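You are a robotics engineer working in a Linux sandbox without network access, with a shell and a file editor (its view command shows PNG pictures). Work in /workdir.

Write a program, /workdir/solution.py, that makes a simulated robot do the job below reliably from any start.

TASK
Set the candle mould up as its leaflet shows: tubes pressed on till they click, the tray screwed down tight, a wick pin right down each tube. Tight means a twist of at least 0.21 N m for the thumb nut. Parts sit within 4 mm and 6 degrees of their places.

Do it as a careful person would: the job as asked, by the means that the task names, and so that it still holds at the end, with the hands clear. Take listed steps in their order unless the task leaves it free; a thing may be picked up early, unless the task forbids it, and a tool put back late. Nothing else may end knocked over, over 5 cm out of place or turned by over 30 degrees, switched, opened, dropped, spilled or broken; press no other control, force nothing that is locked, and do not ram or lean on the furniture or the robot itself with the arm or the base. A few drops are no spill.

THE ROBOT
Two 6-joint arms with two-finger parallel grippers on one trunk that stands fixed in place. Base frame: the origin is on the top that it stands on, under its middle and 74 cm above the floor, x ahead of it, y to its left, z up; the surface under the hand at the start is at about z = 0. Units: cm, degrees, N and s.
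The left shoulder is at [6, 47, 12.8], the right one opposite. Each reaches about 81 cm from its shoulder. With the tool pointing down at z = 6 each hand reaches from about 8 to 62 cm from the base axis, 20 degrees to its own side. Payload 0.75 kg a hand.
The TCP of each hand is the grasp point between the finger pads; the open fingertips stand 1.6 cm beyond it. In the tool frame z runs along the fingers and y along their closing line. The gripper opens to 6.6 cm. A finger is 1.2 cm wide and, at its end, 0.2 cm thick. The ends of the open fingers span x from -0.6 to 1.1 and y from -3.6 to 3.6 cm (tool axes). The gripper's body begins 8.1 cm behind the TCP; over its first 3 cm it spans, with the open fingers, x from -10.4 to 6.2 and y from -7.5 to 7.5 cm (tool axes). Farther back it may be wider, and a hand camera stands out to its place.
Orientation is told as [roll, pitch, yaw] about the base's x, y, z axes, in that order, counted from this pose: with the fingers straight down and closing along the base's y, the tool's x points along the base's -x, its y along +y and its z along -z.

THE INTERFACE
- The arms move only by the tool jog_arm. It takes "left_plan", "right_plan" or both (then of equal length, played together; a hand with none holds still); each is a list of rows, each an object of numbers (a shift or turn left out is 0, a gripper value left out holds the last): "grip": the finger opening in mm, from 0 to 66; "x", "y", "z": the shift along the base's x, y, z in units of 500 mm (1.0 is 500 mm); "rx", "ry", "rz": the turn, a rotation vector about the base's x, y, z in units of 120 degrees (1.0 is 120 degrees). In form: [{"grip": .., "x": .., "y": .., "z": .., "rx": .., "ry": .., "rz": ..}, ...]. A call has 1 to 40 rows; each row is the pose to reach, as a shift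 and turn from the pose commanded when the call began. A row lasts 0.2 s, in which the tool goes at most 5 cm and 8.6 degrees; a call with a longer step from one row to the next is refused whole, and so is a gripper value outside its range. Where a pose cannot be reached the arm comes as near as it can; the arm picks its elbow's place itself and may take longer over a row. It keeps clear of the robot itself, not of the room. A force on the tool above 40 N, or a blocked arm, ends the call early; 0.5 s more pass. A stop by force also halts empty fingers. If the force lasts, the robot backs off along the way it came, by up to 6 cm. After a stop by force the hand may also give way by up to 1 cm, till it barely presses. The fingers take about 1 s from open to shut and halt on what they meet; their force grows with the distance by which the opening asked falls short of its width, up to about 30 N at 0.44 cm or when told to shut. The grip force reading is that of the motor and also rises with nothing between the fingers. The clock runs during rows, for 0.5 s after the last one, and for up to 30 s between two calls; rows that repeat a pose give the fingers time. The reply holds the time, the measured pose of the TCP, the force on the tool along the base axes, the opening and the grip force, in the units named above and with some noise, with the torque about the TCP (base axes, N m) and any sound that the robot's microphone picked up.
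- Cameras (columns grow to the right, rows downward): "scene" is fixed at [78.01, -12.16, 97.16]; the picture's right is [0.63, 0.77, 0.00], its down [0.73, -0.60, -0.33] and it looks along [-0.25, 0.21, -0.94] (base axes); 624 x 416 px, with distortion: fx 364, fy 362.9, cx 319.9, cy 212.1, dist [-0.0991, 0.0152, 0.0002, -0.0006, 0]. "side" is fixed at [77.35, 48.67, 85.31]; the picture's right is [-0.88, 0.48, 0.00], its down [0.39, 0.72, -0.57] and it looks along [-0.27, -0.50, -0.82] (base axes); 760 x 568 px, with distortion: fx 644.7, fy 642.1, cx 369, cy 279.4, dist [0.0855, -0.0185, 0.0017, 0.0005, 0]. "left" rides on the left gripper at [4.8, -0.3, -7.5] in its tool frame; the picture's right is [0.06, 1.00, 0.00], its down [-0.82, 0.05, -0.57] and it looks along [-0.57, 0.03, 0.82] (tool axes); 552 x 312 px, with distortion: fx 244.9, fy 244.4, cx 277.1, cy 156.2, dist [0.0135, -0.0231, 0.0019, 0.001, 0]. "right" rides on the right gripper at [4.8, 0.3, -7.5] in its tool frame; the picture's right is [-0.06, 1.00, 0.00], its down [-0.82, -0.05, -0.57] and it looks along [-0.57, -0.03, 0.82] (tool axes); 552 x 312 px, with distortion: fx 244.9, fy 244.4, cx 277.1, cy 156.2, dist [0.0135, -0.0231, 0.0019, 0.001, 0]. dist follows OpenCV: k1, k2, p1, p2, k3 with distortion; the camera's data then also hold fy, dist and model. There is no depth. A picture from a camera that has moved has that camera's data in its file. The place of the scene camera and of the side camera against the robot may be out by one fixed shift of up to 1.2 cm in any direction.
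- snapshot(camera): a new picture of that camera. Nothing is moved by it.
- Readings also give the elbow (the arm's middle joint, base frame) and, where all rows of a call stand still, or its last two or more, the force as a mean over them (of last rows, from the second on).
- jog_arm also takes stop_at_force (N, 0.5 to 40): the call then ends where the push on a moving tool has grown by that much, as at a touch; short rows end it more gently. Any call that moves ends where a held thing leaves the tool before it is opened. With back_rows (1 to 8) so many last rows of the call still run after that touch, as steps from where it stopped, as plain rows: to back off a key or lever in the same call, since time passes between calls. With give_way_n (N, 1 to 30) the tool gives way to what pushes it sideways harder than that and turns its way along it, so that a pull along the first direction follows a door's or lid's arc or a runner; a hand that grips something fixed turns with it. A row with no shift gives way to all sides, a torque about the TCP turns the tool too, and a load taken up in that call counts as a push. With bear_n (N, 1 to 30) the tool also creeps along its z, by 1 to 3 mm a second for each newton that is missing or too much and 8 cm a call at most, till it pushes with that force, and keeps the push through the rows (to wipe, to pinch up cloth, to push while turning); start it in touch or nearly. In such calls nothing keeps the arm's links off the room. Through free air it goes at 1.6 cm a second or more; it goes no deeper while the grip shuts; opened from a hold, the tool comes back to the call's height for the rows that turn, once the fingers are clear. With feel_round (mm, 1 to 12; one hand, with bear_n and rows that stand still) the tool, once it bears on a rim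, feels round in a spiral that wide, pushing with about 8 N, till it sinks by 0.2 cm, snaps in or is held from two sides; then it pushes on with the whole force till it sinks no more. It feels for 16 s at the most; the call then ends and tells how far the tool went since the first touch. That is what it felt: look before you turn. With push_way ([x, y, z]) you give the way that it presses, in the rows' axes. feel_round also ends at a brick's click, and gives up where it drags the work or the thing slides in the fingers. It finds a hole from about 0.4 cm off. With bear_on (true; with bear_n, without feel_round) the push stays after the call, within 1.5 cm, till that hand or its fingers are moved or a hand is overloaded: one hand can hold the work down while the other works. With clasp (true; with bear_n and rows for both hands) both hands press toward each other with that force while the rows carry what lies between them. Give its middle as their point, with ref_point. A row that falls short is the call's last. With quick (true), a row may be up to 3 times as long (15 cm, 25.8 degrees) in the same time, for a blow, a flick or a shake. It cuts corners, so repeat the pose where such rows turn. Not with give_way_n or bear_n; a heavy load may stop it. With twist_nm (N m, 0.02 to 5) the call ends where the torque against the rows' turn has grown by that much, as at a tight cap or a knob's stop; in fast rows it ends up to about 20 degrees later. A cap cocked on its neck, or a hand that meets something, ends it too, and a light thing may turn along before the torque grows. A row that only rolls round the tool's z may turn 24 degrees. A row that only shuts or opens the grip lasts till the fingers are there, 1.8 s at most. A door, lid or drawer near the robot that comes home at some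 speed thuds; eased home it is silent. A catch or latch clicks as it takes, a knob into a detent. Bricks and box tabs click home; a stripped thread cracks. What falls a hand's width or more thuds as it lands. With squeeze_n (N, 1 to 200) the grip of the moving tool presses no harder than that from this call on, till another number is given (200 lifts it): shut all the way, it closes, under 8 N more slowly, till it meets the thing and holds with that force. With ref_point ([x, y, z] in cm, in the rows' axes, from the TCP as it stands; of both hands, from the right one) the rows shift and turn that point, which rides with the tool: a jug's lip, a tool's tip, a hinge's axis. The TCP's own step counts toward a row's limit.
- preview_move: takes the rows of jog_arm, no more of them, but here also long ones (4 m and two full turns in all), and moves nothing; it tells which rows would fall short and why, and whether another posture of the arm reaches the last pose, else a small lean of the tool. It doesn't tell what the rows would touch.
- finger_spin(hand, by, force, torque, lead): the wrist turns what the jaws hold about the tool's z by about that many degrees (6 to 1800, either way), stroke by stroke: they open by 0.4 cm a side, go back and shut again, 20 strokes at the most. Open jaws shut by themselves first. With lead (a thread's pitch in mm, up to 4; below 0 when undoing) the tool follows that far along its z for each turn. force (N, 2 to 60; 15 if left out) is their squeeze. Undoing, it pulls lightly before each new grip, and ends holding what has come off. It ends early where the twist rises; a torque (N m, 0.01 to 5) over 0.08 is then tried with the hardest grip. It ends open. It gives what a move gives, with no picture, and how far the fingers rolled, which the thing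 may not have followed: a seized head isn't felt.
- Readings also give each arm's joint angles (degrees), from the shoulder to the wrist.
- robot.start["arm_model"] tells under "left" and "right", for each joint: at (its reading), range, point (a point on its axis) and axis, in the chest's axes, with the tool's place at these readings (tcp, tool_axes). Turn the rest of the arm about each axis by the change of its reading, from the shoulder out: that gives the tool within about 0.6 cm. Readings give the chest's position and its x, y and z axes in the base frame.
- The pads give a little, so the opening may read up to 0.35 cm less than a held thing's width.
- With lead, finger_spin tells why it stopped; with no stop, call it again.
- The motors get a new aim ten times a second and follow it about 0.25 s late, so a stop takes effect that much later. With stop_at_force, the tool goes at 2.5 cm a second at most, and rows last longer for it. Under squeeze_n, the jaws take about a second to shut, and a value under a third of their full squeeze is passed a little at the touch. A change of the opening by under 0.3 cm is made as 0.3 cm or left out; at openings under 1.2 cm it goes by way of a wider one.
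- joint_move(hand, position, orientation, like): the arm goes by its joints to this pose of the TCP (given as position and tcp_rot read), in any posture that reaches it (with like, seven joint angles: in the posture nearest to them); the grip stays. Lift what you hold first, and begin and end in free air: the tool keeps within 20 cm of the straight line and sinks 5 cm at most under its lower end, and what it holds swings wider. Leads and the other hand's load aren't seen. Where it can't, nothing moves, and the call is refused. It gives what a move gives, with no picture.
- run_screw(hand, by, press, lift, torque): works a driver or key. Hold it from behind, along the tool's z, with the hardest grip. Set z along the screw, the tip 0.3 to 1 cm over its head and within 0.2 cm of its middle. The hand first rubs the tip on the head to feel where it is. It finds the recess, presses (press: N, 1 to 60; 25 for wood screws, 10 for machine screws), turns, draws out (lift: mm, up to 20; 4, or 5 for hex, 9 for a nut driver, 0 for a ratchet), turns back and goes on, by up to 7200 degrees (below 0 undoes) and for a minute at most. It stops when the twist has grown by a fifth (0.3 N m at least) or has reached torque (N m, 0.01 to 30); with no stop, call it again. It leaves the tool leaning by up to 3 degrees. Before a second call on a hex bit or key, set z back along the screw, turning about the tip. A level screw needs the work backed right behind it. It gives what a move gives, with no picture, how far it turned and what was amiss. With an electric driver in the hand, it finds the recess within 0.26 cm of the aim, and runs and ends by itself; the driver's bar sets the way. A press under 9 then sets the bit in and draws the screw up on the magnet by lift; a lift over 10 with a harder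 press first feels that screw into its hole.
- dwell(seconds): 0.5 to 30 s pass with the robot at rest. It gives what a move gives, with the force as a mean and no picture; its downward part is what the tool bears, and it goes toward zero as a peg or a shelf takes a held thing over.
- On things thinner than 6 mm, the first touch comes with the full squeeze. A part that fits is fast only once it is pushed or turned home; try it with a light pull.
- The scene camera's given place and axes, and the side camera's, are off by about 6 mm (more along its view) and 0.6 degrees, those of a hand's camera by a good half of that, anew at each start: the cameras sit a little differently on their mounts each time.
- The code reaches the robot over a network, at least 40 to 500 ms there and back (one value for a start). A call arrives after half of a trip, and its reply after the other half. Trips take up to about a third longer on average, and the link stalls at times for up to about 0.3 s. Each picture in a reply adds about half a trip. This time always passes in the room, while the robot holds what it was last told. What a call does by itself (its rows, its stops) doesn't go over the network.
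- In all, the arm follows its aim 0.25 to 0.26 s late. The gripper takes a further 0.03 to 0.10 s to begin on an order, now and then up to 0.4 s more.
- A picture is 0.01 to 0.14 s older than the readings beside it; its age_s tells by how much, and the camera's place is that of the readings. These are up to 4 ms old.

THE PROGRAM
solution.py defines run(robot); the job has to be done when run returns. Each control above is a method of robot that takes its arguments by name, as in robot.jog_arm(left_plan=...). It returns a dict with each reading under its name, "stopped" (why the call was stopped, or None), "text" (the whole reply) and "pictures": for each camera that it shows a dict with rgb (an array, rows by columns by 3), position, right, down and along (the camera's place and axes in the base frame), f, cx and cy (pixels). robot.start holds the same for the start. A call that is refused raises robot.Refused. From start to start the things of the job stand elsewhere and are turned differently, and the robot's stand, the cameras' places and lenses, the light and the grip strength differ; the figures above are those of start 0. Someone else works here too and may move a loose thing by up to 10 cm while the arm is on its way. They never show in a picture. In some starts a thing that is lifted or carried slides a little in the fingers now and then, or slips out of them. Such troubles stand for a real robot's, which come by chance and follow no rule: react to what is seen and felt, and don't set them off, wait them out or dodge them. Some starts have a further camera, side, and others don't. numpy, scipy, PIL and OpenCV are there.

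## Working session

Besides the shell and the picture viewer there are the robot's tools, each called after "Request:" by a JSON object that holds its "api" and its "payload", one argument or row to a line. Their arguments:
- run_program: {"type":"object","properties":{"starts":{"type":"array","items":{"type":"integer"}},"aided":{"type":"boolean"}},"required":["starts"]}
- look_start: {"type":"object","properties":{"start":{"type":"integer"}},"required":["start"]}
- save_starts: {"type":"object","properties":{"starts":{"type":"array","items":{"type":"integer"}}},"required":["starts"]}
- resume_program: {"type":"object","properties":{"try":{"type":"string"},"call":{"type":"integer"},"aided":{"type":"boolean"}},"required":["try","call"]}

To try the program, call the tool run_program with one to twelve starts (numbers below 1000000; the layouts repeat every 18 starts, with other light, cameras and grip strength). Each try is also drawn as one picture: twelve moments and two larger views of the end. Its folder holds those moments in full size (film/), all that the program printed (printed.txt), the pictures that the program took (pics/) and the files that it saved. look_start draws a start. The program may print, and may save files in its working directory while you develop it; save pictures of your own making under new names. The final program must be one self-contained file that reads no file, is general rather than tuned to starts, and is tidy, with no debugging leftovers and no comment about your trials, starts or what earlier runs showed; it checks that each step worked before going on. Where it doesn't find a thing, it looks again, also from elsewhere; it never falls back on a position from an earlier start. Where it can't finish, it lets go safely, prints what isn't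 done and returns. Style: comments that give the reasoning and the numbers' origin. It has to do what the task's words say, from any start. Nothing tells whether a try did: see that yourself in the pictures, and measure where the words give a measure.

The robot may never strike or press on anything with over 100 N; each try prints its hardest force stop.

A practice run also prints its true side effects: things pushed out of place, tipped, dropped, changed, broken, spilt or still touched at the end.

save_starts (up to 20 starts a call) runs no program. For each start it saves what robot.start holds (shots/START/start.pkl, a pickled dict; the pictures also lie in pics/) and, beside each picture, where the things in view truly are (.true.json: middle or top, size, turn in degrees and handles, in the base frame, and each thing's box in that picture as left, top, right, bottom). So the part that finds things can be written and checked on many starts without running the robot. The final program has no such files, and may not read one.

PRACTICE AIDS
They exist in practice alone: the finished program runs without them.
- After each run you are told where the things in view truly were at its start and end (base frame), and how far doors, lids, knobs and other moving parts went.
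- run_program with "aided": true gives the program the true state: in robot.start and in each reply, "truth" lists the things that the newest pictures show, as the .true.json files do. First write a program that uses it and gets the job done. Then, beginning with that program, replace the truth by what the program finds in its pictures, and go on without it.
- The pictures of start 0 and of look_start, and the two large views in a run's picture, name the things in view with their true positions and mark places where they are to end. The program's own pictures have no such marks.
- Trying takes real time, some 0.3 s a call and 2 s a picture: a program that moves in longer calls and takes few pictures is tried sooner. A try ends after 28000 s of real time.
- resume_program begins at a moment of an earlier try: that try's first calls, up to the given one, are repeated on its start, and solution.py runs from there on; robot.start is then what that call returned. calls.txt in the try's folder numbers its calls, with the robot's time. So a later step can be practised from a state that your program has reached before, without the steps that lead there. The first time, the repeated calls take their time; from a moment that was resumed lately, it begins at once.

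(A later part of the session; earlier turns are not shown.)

View /workdir/view/scenes0.png

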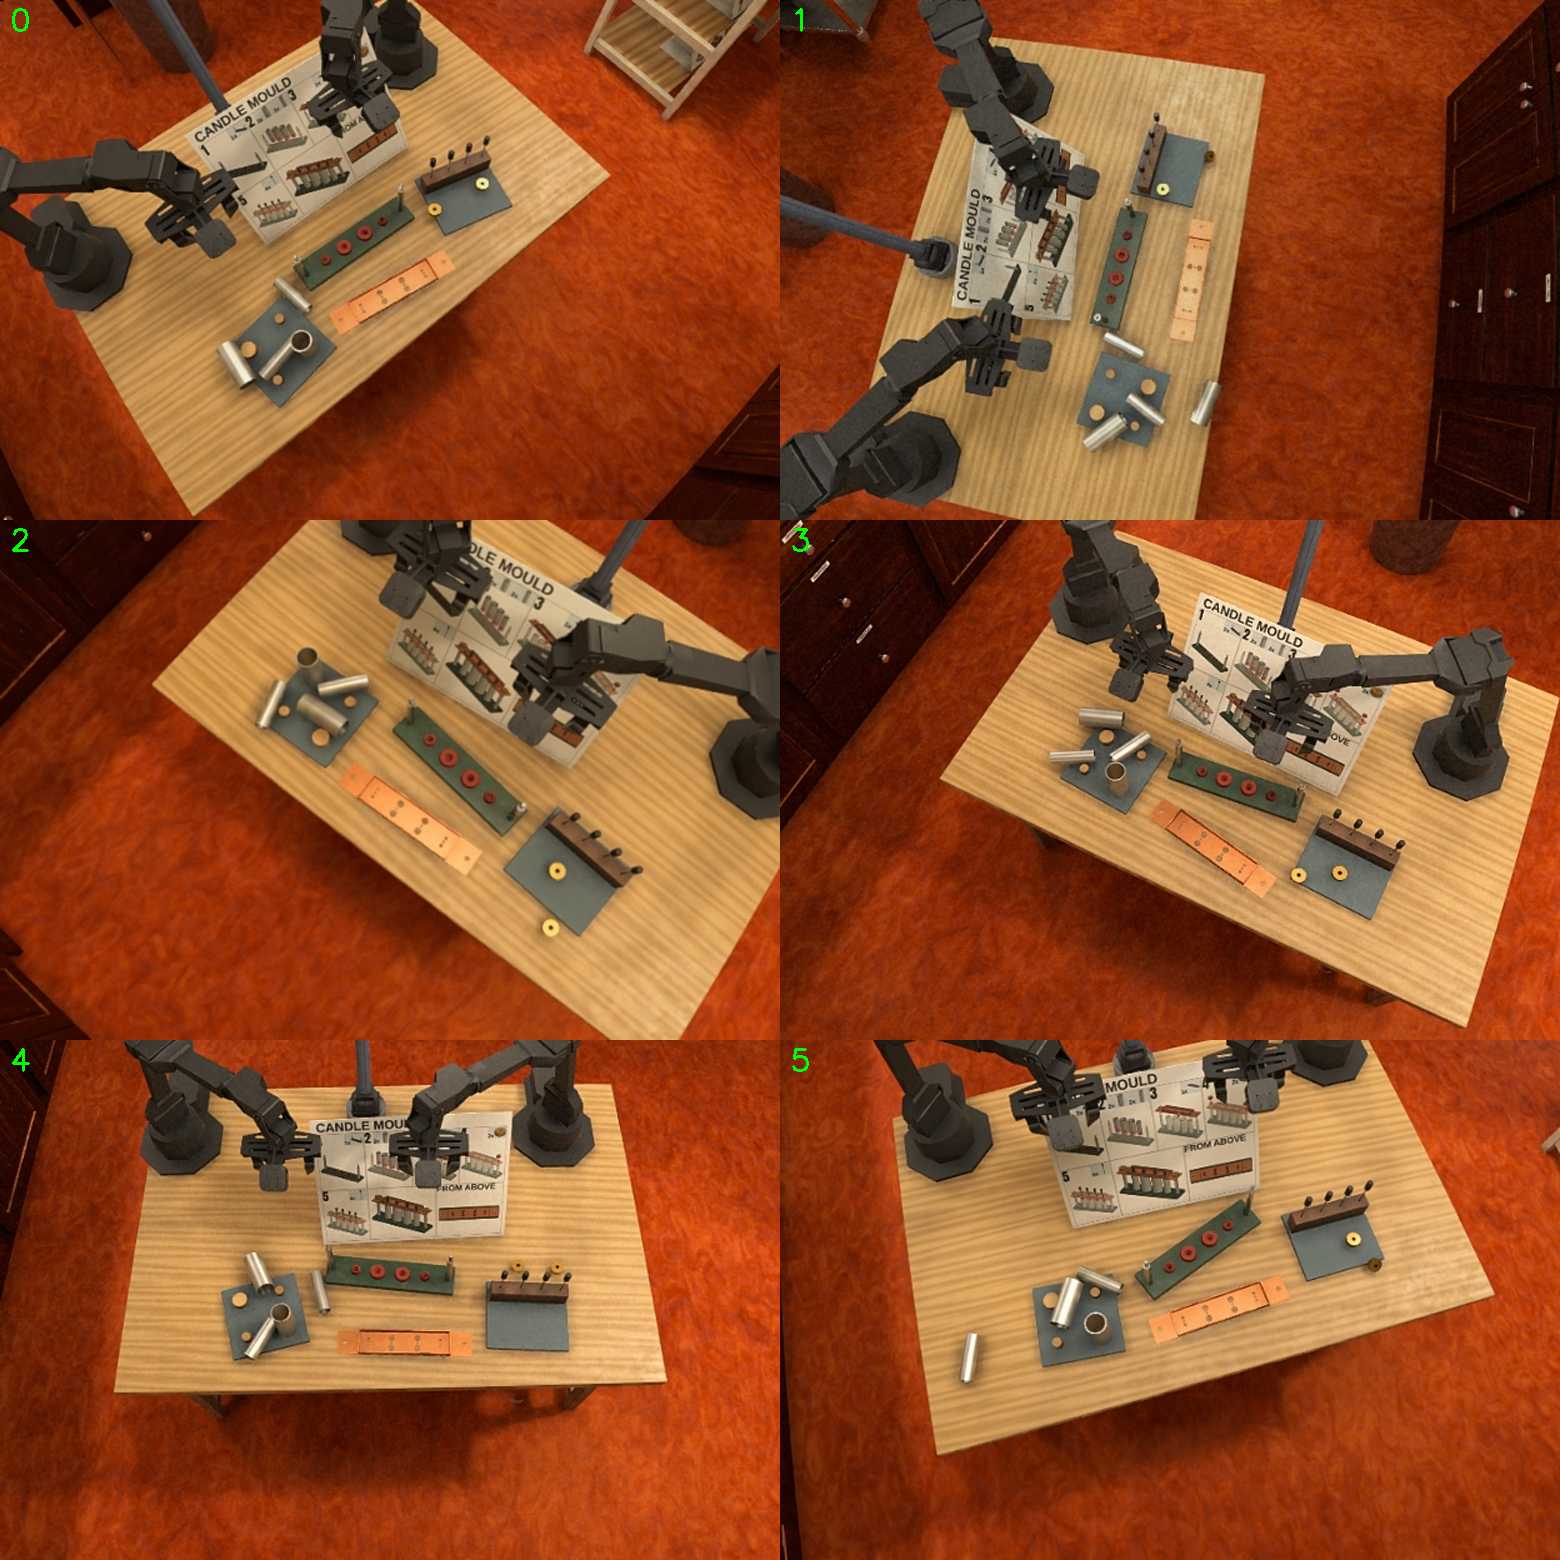

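View /workdir/view/scenes1.png

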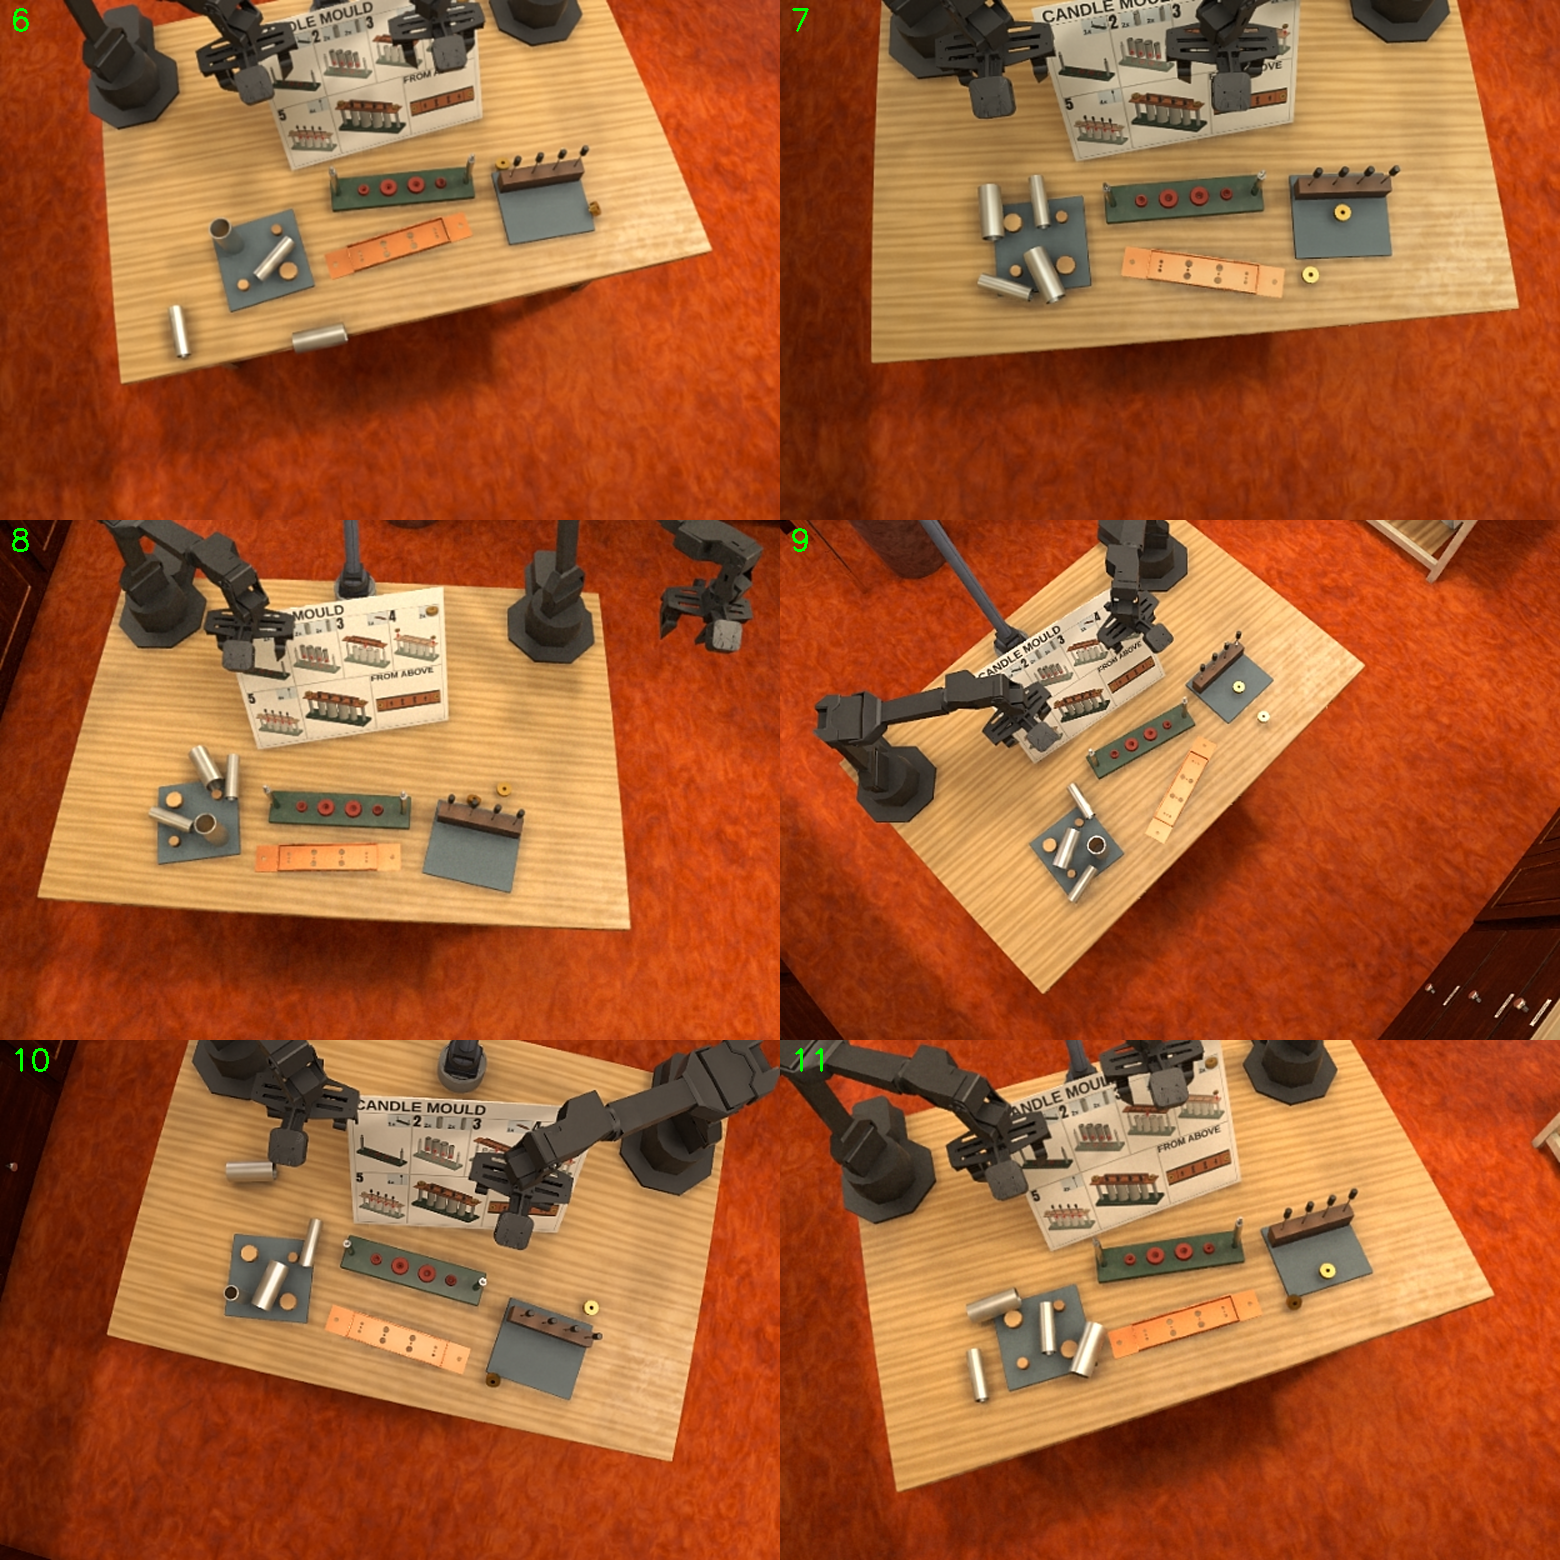

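View /workdir/view/scenes2.png

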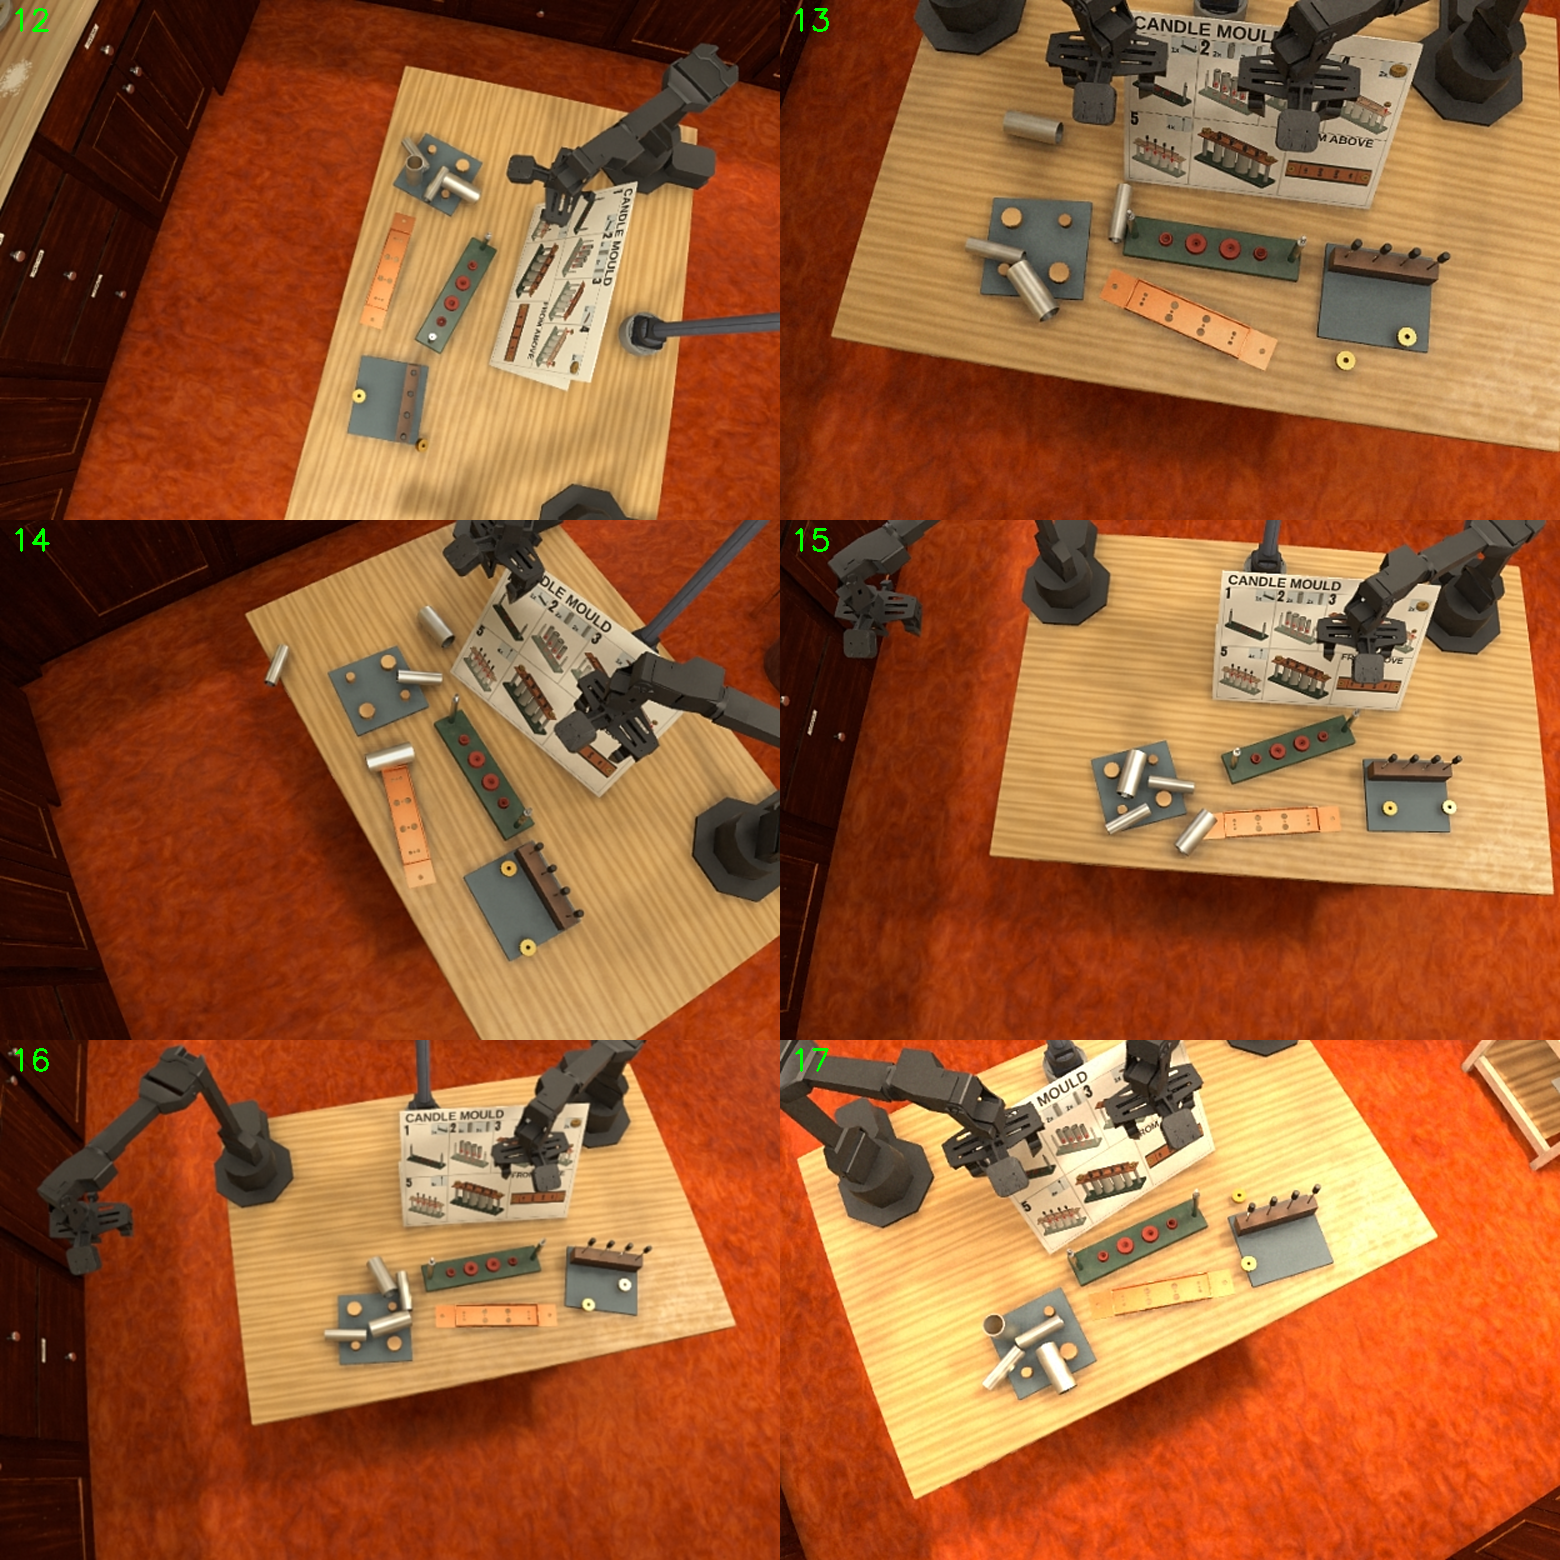

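```bash
cd /workdir; python3 -c "
import pickle,json,cv2,numpy as np,glob
ims=[]
for s in range(18):
    im=cv2.imread(f'shots/{s}/pics/000_side.png')
    im=cv2.resize(im,(506,378),interpolation=cv2.INTER_AREA)
    cv2.putText(im,str(s),(10,30),0,1,(0,255,0),2)
    ims.append(im)
cv2.imwrite(f'view/sides0.png',np.vstack([np.hstack(ims[i:i+3]) for i in (0,3,6)]))
cv2.imwrite(f'view/sides1.png',np.vstack([np.hstack(ims[i:i+3]) for i in (9,12,15)]))
for s in range(18):
    d=pickle.load(open(f'shots/{s}/start.pkl','rb'))
    print(s,d['pictures']['scene']['position'],d['pictures']['side']['position'])
"
```

```text
0 [ 78.01 -12.16  97.16] [77.35 48.67 85.31]
1 [ 63.37 -10.86 102.87] [125.21 -63.87  91.14]
2 [ 72.81   8.56 100.85] [127.56 -73.01  82.48]
3 [ 91.22  21.01 128.69] [ 88.49 -55.97  63.52]
4 [105.73   6.83 132.82] [107.49 -77.93  91.83]
5 [ 90.88 -13.55 105.83] [119.29  52.2  114.4 ]
6 [ 91.32  -4.79 105.4 ] [ 83.71 -67.91  75.35]
7 [ 75.75  -2.58 101.76] [109.63 115.19 114.64]
8 [ 91.38  15.03 114.83] [73.8  80.13 93.67]
9 [ 84.44 -23.89 138.36] [96.18 42.97 89.96]
10 [ 61.56   0.68 109.94] [69.8  61.65 82.16]
11 [87.15 -6.41 98.86] [91.06 61.88 69.35]
12 [ 52.21  25.07 120.63] [125.64 110.03  92.39]
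13 [ 77.75   4.81 103.39] [111.22  78.47  96.12]
14 [ 77.27  31.58 103.74] [115.3  -36.77  80.43]
15 [ 88.02 -12.69 122.84] [129.23 -97.53 111.6 ]
16 [ 85.74 -24.08 120.3 ] [ 110.1  -107.39  110.01]
17 [ 78.64 -11.95 100.05] [77.46 61.27 65.02]
```

View /workdir/view/sides0.png

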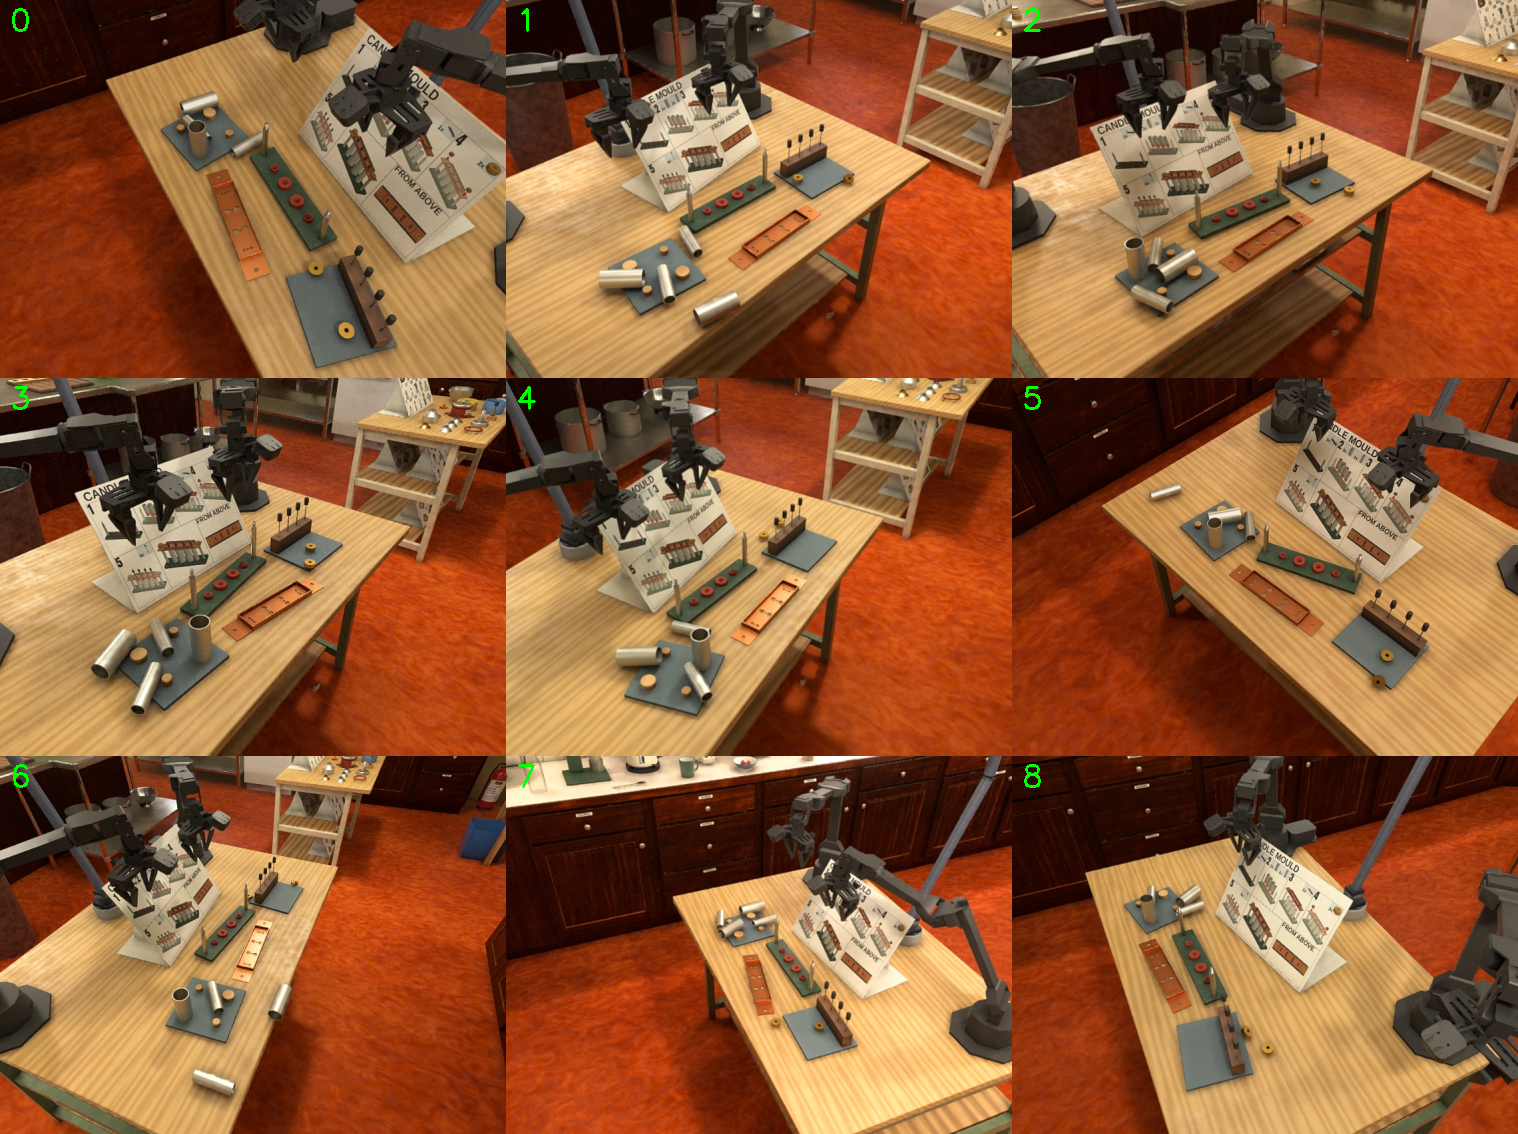

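View /workdir/view/sides1.png

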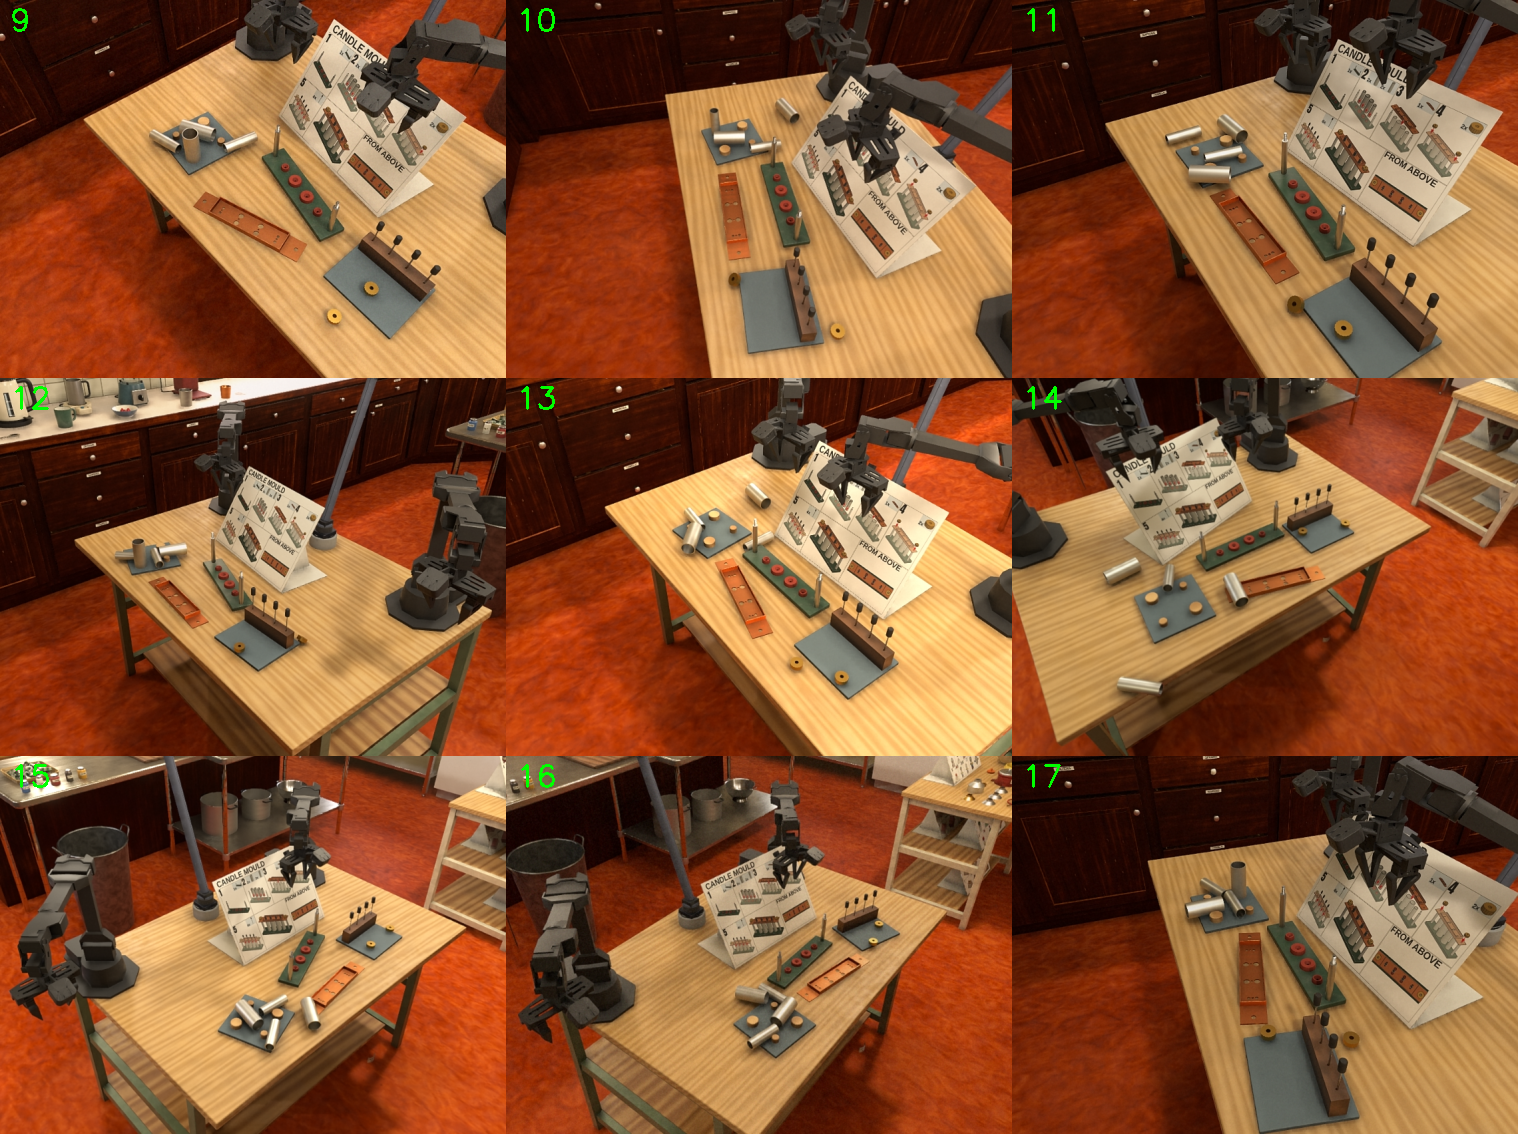

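```bash
cd /workdir; cat > solution.py <<'EOF'
import numpy as np, pickle, time, os
from scipy.spatial.transform import Rotation as Rot
def run(robot):
    print(os.getcwd(), os.listdir('.'), [a for a in dir(robot) if not a.startswith('_')])
    s=robot.start
    print(s.keys())
    print(s.get('truth'))
    log=[]
    def jm(h,p,o):
        try:
            r=robot.joint_move(hand=h,position=p,orientation=o)
            print(p,o,r['text'])
            return r
        except robot.Refused as e:
            print('refused',p,o,e)
    def snap(c):
        r=robot.snapshot(camera=c); log.append(r); print(r.keys()); print(r['text']); return r
    jm('right',[35,-45,25],[0,0,0])
    jm('left',[45,35,28],[0,0,0])
    jm('left',[45,10,22],[0,15,-0])
    snap('left')
    jm('left',[42,8,20],[0,50,0])
    snap('left')
    jm('left',[42,16,20],[0,50,0])
    snap('left')
    jm('left',[42,0,20],[0,50,0])
    snap('left')
    jm('left',[45,45,28],[0,0,0])
    snap('scene'); snap('side')
    pickle.dump(log,open('log.pkl','wb'))
EOF
```

```text
(no output)
```

Request:
{"api": "run_program", "payload": {
  "starts": [0],
  "aided": true
}}

```text
start 0: the program ran to its end; ended at 6 s after 13 calls; force stops 0; side effects: none; picture: runs/002_start0/film.png
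truly, at the start (base frame, cm): candle mould foot middle [41.3, 5.1, 6.6], turned 88.0 degrees; pouring tray middle [55.4, 4.7, 0.8], turned 81.0 degrees; wick pin middle [41.2, 27.4, 6.9], turned 76.0 degrees; wick pin middle [42.3, 31.7, 6.9], turned 76.0 degrees; wick pin middle [43.3, 35.9, 6.9], turned 76.0 degrees; wick pin middle [44.4, 40.2, 6.9], turned 76.0 degrees; slim mould tube middle [52.3, -23.0, 2.3], turned 12.0 degrees; stout mould tube middle [54.3, -16.7, 5.7], turned 99.0 degrees; stout mould tube middle [48.0, -30.6, 3.0], turned 87.0 degrees; slim mould tube middle [42.7, -12.9, 1.4], turned 99.0 degrees; thumb nut middle [46.9, 23.8, 1.7], turned -101.0 degrees; thumb nut middle [48.9, 36.8, 1.7], turned -84.0 degrees; candle mould leaflet middle [19.3, 10.2, 13.3], turned 90.0 degrees; tube board middle [50.5, -21.9, 1.3], turned 99.0 degrees; wick pin board middle [47.2, 32.6, 2.7], turned 76.0 degrees
truly, at the end (base frame, cm): candle mould foot middle [41.3, 5.1, 6.6], turned 88.0 degrees; pouring tray middle [55.4, 4.7, 0.8], turned 81.0 degrees; wick pin middle [41.2, 27.4, 6.9], turned 76.0 degrees; wick pin middle [42.3, 31.7, 6.9], turned 76.0 degrees; wick pin middle [43.3, 35.9, 6.9], turned 76.0 degrees; wick pin middle [44.4, 40.2, 6.9], turned 76.0 degrees; slim mould tube middle [52.3, -23.0, 2.3], turned 12.0 degrees; stout mould tube middle [54.3, -16.7, 5.7], turned 99.0 degrees; stout mould tube middle [48.0, -30.6, 3.0], turned 87.0 degrees; slim mould tube middle [42.7, -12.9, 1.4], turned 99.0 degrees; thumb nut middle [46.9, 23.8, 1.7], turned -101.0 degrees; thumb nut middle [48.9, 36.8, 1.7], turned -84.0 degrees; wick pin board middle [47.2, 32.6, 2.7], turned 76.0 degrees; tube board middle [50.5, -21.9,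 1.3], turned 99.0 degrees
 50.6]
left_elbow: [13.31, 38.09, 41.11]
right_position: [35.37, -44.9, 24.25]
right_tcp_rot: [-0.1, 1.5, 0.0]
right_contact_force: [14.2, 1.5, 6.4]
right_ft_torque: [-0.06, 0.26, -0.07]
right_opening: 6.61
right_gripper_force: 0.1
right_joint angles: [4.1, -11.3, 0.0, 99.7, 0.0, 93.1, 4.1]
right_elbow: [6.0, -47.0, 43.4]
chest position: [-0.0, -0.0, 12.79]
chest axes: [[1.0, -0.0001, 0.0], [0.0001, 1.0, 0.0], [0.0, 0.0, 1.0]]
[45, 35, 28] [0, 0, 0] time: 3.1
left_position: [44.91, 34.85, 27.47]
left_tcp_rot: [0.3, 0.7, 0.2]
left_contact_force: [-16.2, 4.6, -11.4]
left_ft_torque: [-0.21, -0.41, 0.01]
left_opening: 6.61
left_gripper_force: 0.0
left_joint angles: [17.4, 11.3, 0.0, 66.4, -0.1, 103.1, 17.6]
left_elbow: [17.2, 43.5, 41.0]
right_position: [35.33, -44.91, 24.22]
right_tcp_rot: [-0.1, 1.5, 0.0]
right_contact_force: [13.6, 2.1, 4.3]
right_ft_torque: [0.07, -0.03, 0.03]
right_opening: 6.61
right_gripper_force: 0.0
right_joint angles: [4.1, -11.4, 0.0, 99.8, 0.0, 93.1, 4.1]
right_elbow: [5.9, -47.01, 43.39]
chest position: [-0.0, -0.0, 12.79]
chest axes: [[1.0, 0.0, 0.0], [0.0, 1.0, 0.0], [0.0, 0.0, 1.0]]
refused [45, 10, 22] [0, 15, 0] it found no way there; nothing moved
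dict_keys(['stopped', 'text', 'taken', 'truth', 'pictures'])
taken
refused [42, 8, 20] [0, 50, 0] it found no way there; nothing moved
dict_keys(['stopped', 'text', 'taken', 'truth', 'pictures'])
taken
refused [42, 16, 20] [0, 50, 0] it found no way there; nothing moved
dict_keys(['stopped', 'text', 'taken', 'truth', 'pictures'])
taken
refused [42, 0, 20] [0, 50, 0] it found no way there; nothing moved
dict_keys(['stopped', 'text', 'taken', 'truth', 'pictures'])
taken
[45, 45, 28] [0, 0, 0] time: 5.2
left_position: [45.47, 44.79, 26.58]
left_tcp_rot: [0.3, 2.4, 0.2]
left_contact_force: [18.6, -1.5, 8.4]
left_ft_torque: [-0.03, 0.44, -0.01]
left_opening: 6.61
left_gripper_force: 0.1
left_joint angles: [3.3, 9.4, 0.0, 70.7, -0.1, 102.3, 3.4]
left_elbow: [16.81, 46.42, 41.39]
right_position: [35.26, -44.92, 24.24]
right_tcp_rot: [-0.1, 1.5, 0.0]
right_contact_force: [11.4, 1.7, 4.1]
right_ft_torque: [0.04, -0.04, 0.0]
right_opening: 6.61
right_gripper_force: 0.0
right_joint angles: [4.1, -11.4, 0.0, 99.9, 0.0, 93.1, 4.1]
right_elbow: [5.9, -47.01, 43.39]
chest position: [-0.0, -0.0, 12.79]
chest axes: [[1.0, 0.0, 0.0], [0.0, 1.0, 0.0], [0.0, 0.0, 1.0]]
dict_keys(['stopped', 'text', 'taken', 'truth', 'pictures'])
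taken
dict_keys(['stopped', 'text', 'taken', 'truth', 'pictures'])
taken
```

```bash
cd /workdir; ls -R runs | head -70; head -c 2500 runs/002_start0/printed.txt; echo; cat runs/002_start0/calls.txt
```

```text
runs:
002_start0

runs/002_start0:
calls.txt
film
film.png
log.pkl
pics
printed.txt
solution.py

runs/002_start0/film:
00_0s.png
01_0s.png
02_5s.png
03_5s.png
04_5s.png
05_5s.png
06_5s.png
07_5s.png
08_5s.png
09_5s.png
10_6s.png
11_6s.png

runs/002_start0/pics:
000_left.json
000_left.png
000_right.json
000_right.png
000_scene.json
000_scene.png
000_side.json
000_side.png
004_left.json
004_left.png
006_left.json
006_left.png
008_left.json
008_left.png
010_left.json
010_left.png
013_scene.json
013_scene.png
014_side.json
014_side.png
/workdir/runs/002_start0 ['.link', 'solution.py', 'printed.txt', 'pics'] ['Refused', 'start']
dict_keys(['stopped', 'text', 'time', 'left_position', 'left_tcp_rot', 'left_contact_force', 'left_ft_torque', 'left_opening', 'left_gripper_force', 'left_joint angles', 'left_elbow', 'right_position', 'right_tcp_rot', 'right_contact_force', 'right_ft_torque', 'right_opening', 'right_gripper_force', 'right_joint angles', 'right_elbow', 'chest position', 'chest axes', 'truth', 'pictures', 'arm_model'])
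[{'name': 'candle mould foot', 'centre': [41.3, 5.1, 6.6], 'size': [29.0, 7.0, 13.1], 'yaw': 88.0, 'tilt': 0, 'foot_top_z': [0.0, 13.1]}, {'name': 'pouring tray', 'centre': [55.4, 4.7, 0.8], 'size': [29.2, 5.4, 1.6], 'yaw': 81.0, 'tilt': 0, 'foot_top_z': [0.0, 1.6]}, {'name': 'wick pin', 'centre': [41.2, 27.4, 6.9], 'size': [1.3, 1.3, 11.9], 'yaw': 76.0, 'tilt': 1, 'foot_top_z': [0.9, 12.8]}, {'name': 'wick pin', 'centre': [42.3, 31.7, 6.9], 'size': [1.3, 1.3, 11.9], 'yaw': 76.0, 'tilt': 1, 'foot_top_z': [0.9, 12.8]}, {'name': 'wick pin', 'centre': [43.3, 35.9, 6.9], 'size': [1.3, 1.3, 11.9], 'yaw': 76.0, 'tilt': 1, 'foot_top_z': [0.9, 12.8]}, {'name': 'wick pin', 'centre': [44.4, 40.2, 6.9], 'size': [1.3, 1.3, 11.9], 'yaw': 76.0, 'tilt': 1, 'foot_top_z': [0.9, 12.8]}, {'name': 'slim mould tube', 'centre': [52.3, -23.0, 2.3], 'size': [2.8, 2.8, 9.5], 'yaw': 12.0, 'tilt': 90, 'foot_top_z': [0.5, 4.0]}, {'name': 'stout mould tube', 'centre': [54.3, -16.7, 5.7], 'size': [4.1, 4.1, 9.5], 'yaw': 99.0, 'tilt': 0, 'foot_top_z': [0.9, 10.4]}, {'name': 'stout mould tube', 'centre': [48.0, -30.6, 3.0], 'size': [4.1, 4.1, 9.5], 'yaw': 87.0, 'tilt': 90, 'foot_top_z': [0.8, 5.1]}, {'name': 'slim mould tube', 'centre': [42.7, -12.9, 1.4], 'size': [2.8, 2.8, 9.5], 'yaw': 99.0, 'tilt': 90, 'foot_top_z': [-0.4, 3.2]}, {'name': 'thumb nut', 'centre': [46.9, 23.8, 1.7], 'size': [3.0, 3.0, 1.6], 'yaw': -101.0, 'tilt': 0, 'foot_top_z': [0.9, 2.5]}, {'name': 'thumb nut', 'centre': [48.9, 36.8, 1.7], 'size': [3.0, 3.0, 1.6], 'yaw': -84.0, 'tilt': 0, 'foot_top_z': [0.9, 2.5]}, {'name': 'candle mould leaflet', 'centre': [19.3, 10.2, 13.3], 'size': [42.0, 19.3, 26.5], 'yaw': 90.0, 'tilt': 0, 'foot_top_z': [0.0, 26.5]}, {'name': 'tube board', 'centre': [50.5, -21.9, 1.3], 'size': [17.0, 17.0, 2.5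], 'yaw': 99.0, 'tilt': 0, 'foot_top_z': [0.0, 2.5]}, {'name': 'wick pin board', 'centre': [47.2, 32.6, 2.7], 'size': [18.0, 16.0, 5.4], 'yaw': 76.0, 'tilt': 0, 'foot_top_z': [0.0, 5.4]}]
[35, -45, 25]
1 1.7 s joint_move
2 3.1 s joint_move
3 3.3 s snapshot
4 3.6 s snapshot
5 3.8 s snapshot
6 4.0 s snapshot
7 5.2 s joint_move
8 5.3 s snapshot
9 5.4 s snapshot
```

View /workdir/runs/002_start0/film.png

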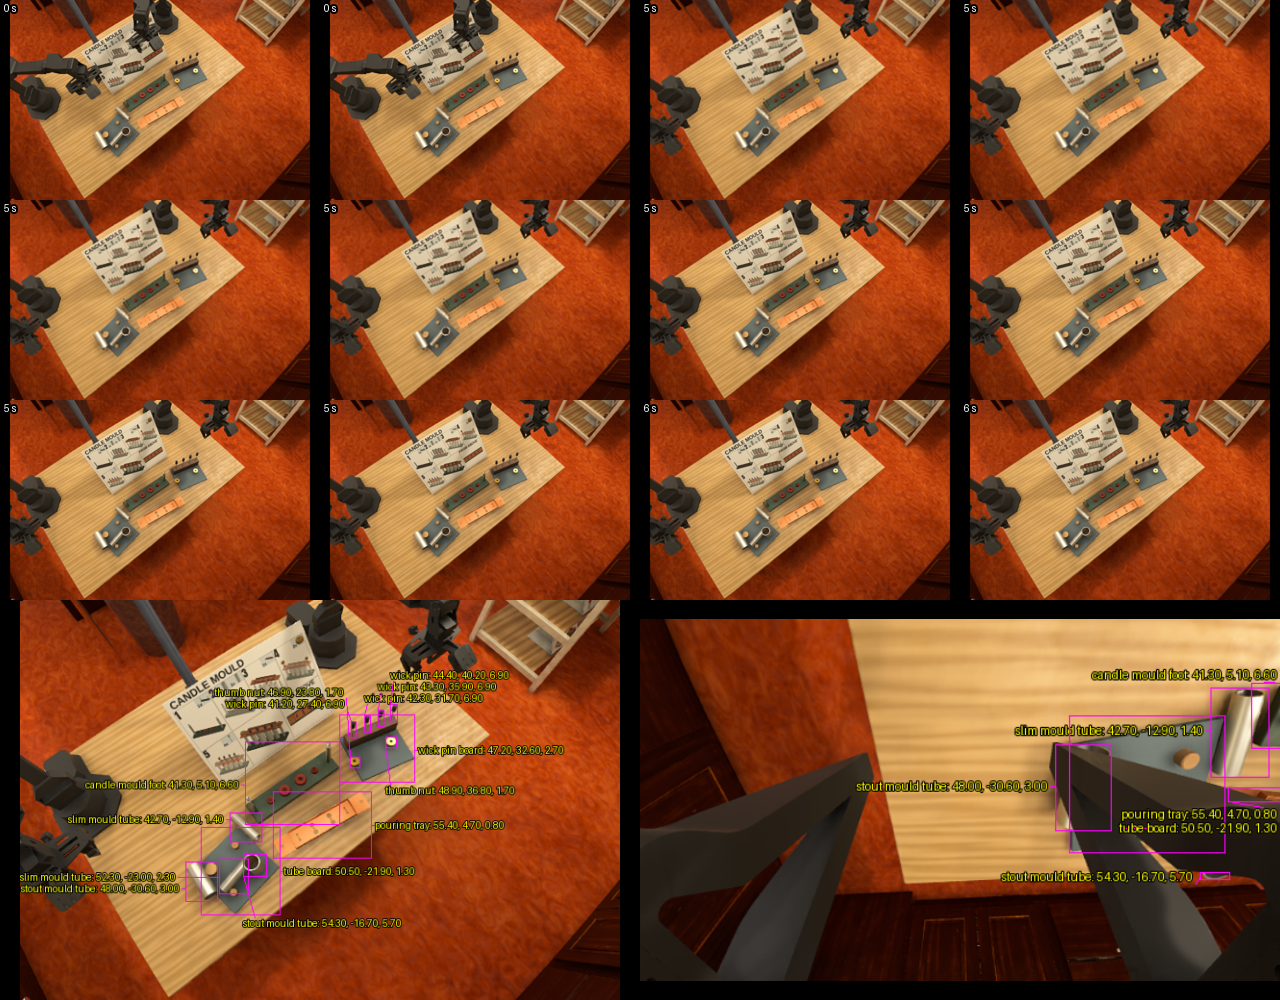

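```bash
cd /workdir; cat > kin0.py <<'EOF'
import numpy as np, pickle
from scipy.spatial.transform import Rotation as Rot
for s in (0,8,15):
  d=pickle.load(open(f'shots/{s}/start.pkl','rb'))
  for h in ('left','right'):
    m=d['arm_model'][h]
    P=np.array(m['point']);A=np.array(m['axis']);q=np.array(m['at'])
    R=np.array(m['tool_axes']).T;t=np.array(m['tcp'])
    # unwind to zero
    for i in range(7):
        if not A[i].any(): continue
        r=Rot.from_rotvec(-np.radians(q[i])*A[i]/np.linalg.norm(A[i])).as_matrix()
        for j in range(i+1,7):
            P[j]=P[i]+r@(P[j]-P[i]);A[j]=r@A[j]
        t=P[i]+r@(t-P[i]);R=r@R
    np.set_printoptions(precision=2,suppress=True,linewidth=150)
    print(s,h);print(np.hstack([P,A]));print(t,R.ravel())
EOF
python3 kin0.py | head -40
python3 -c "
import cv2
im=cv2.imread('runs/002_start0/pics/014_side.png')
cv2.imwrite('view/a.png',cv2.resize(im,None,fx=2,fy=2,interpolation=cv2.INTER_CUBIC))"
```

```text
0 left
[[ 6.   47.   -4.8   0.    0.   -1.  ]
 [ 6.   47.   -0.   -0.    1.    0.  ]
 [ 6.   47.   -0.    0.    0.    0.  ]
 [11.96 46.99 30.   -0.    1.   -0.  ]
 [11.95 47.   50.   -0.   -0.   -1.  ]
 [11.96 47.   60.   -0.    1.    0.  ]
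 [11.96 47.   70.47 -0.    0.   -1.  ]]
[11.95 47.   79.98] [ 1.  0. -0. -0.  1. -0.  0.  0.  1.]
0 right
[[  6.   -47.    -4.8    0.     0.     1.  ]
 [  6.   -47.     0.     0.     1.     0.  ]
 [  6.   -47.     0.     0.     0.     0.  ]
 [ 11.95 -47.    30.     0.     1.    -0.  ]
 [ 11.95 -47.    50.01  -0.     0.     1.  ]
 [ 11.95 -47.    60.01   0.     1.     0.  ]
 [ 11.95 -46.99  70.48  -0.     0.     1.  ]]
[ 11.93 -47.    79.98] [ 1. -0. -0.  0.  1.  0.  0. -0.  1.]
8 left
[[ 6.   47.   -4.8   0.    0.   -1.  ]
 [ 6.   47.    0.    0.    1.    0.  ]
 [ 6.   47.    0.    0.    0.    0.  ]
 [11.96 47.   30.    0.    1.    0.  ]
 [11.96 47.   50.    0.   -0.   -1.  ]
 [11.95 47.01 60.    0.    1.   -0.  ]
 [11.95 47.   70.48  0.   -0.   -1.  ]]
[11.94 47.   79.97] [ 1.  0. -0. -0.  1.  0.  0. -0.  1.]
8 right
[[  6.   -47.    -4.8    0.     0.     1.  ]
 [  6.   -47.     0.     0.     1.     0.  ]
 [  6.   -47.     0.     0.     0.     0.  ]
 [ 11.95 -47.    30.     0.     1.    -0.  ]
 [ 11.96 -47.    50.01   0.     0.     1.  ]
 [ 11.95 -47.    60.     0.     1.    -0.  ]
 [ 11.95 -46.99  70.47   0.    -0.     1.  ]]
[ 11.95 -47.    79.97] [ 1. -0. -0.  0.  1. -0.  0. -0.  1.]
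15 left
[[ 6.   47.   -4.8   0.    0.   -1.  ]
 [ 6.   47.   -0.    0.    1.    0.  ]
 [ 6.   47.   -0.    0.    0.    0.  ]
```

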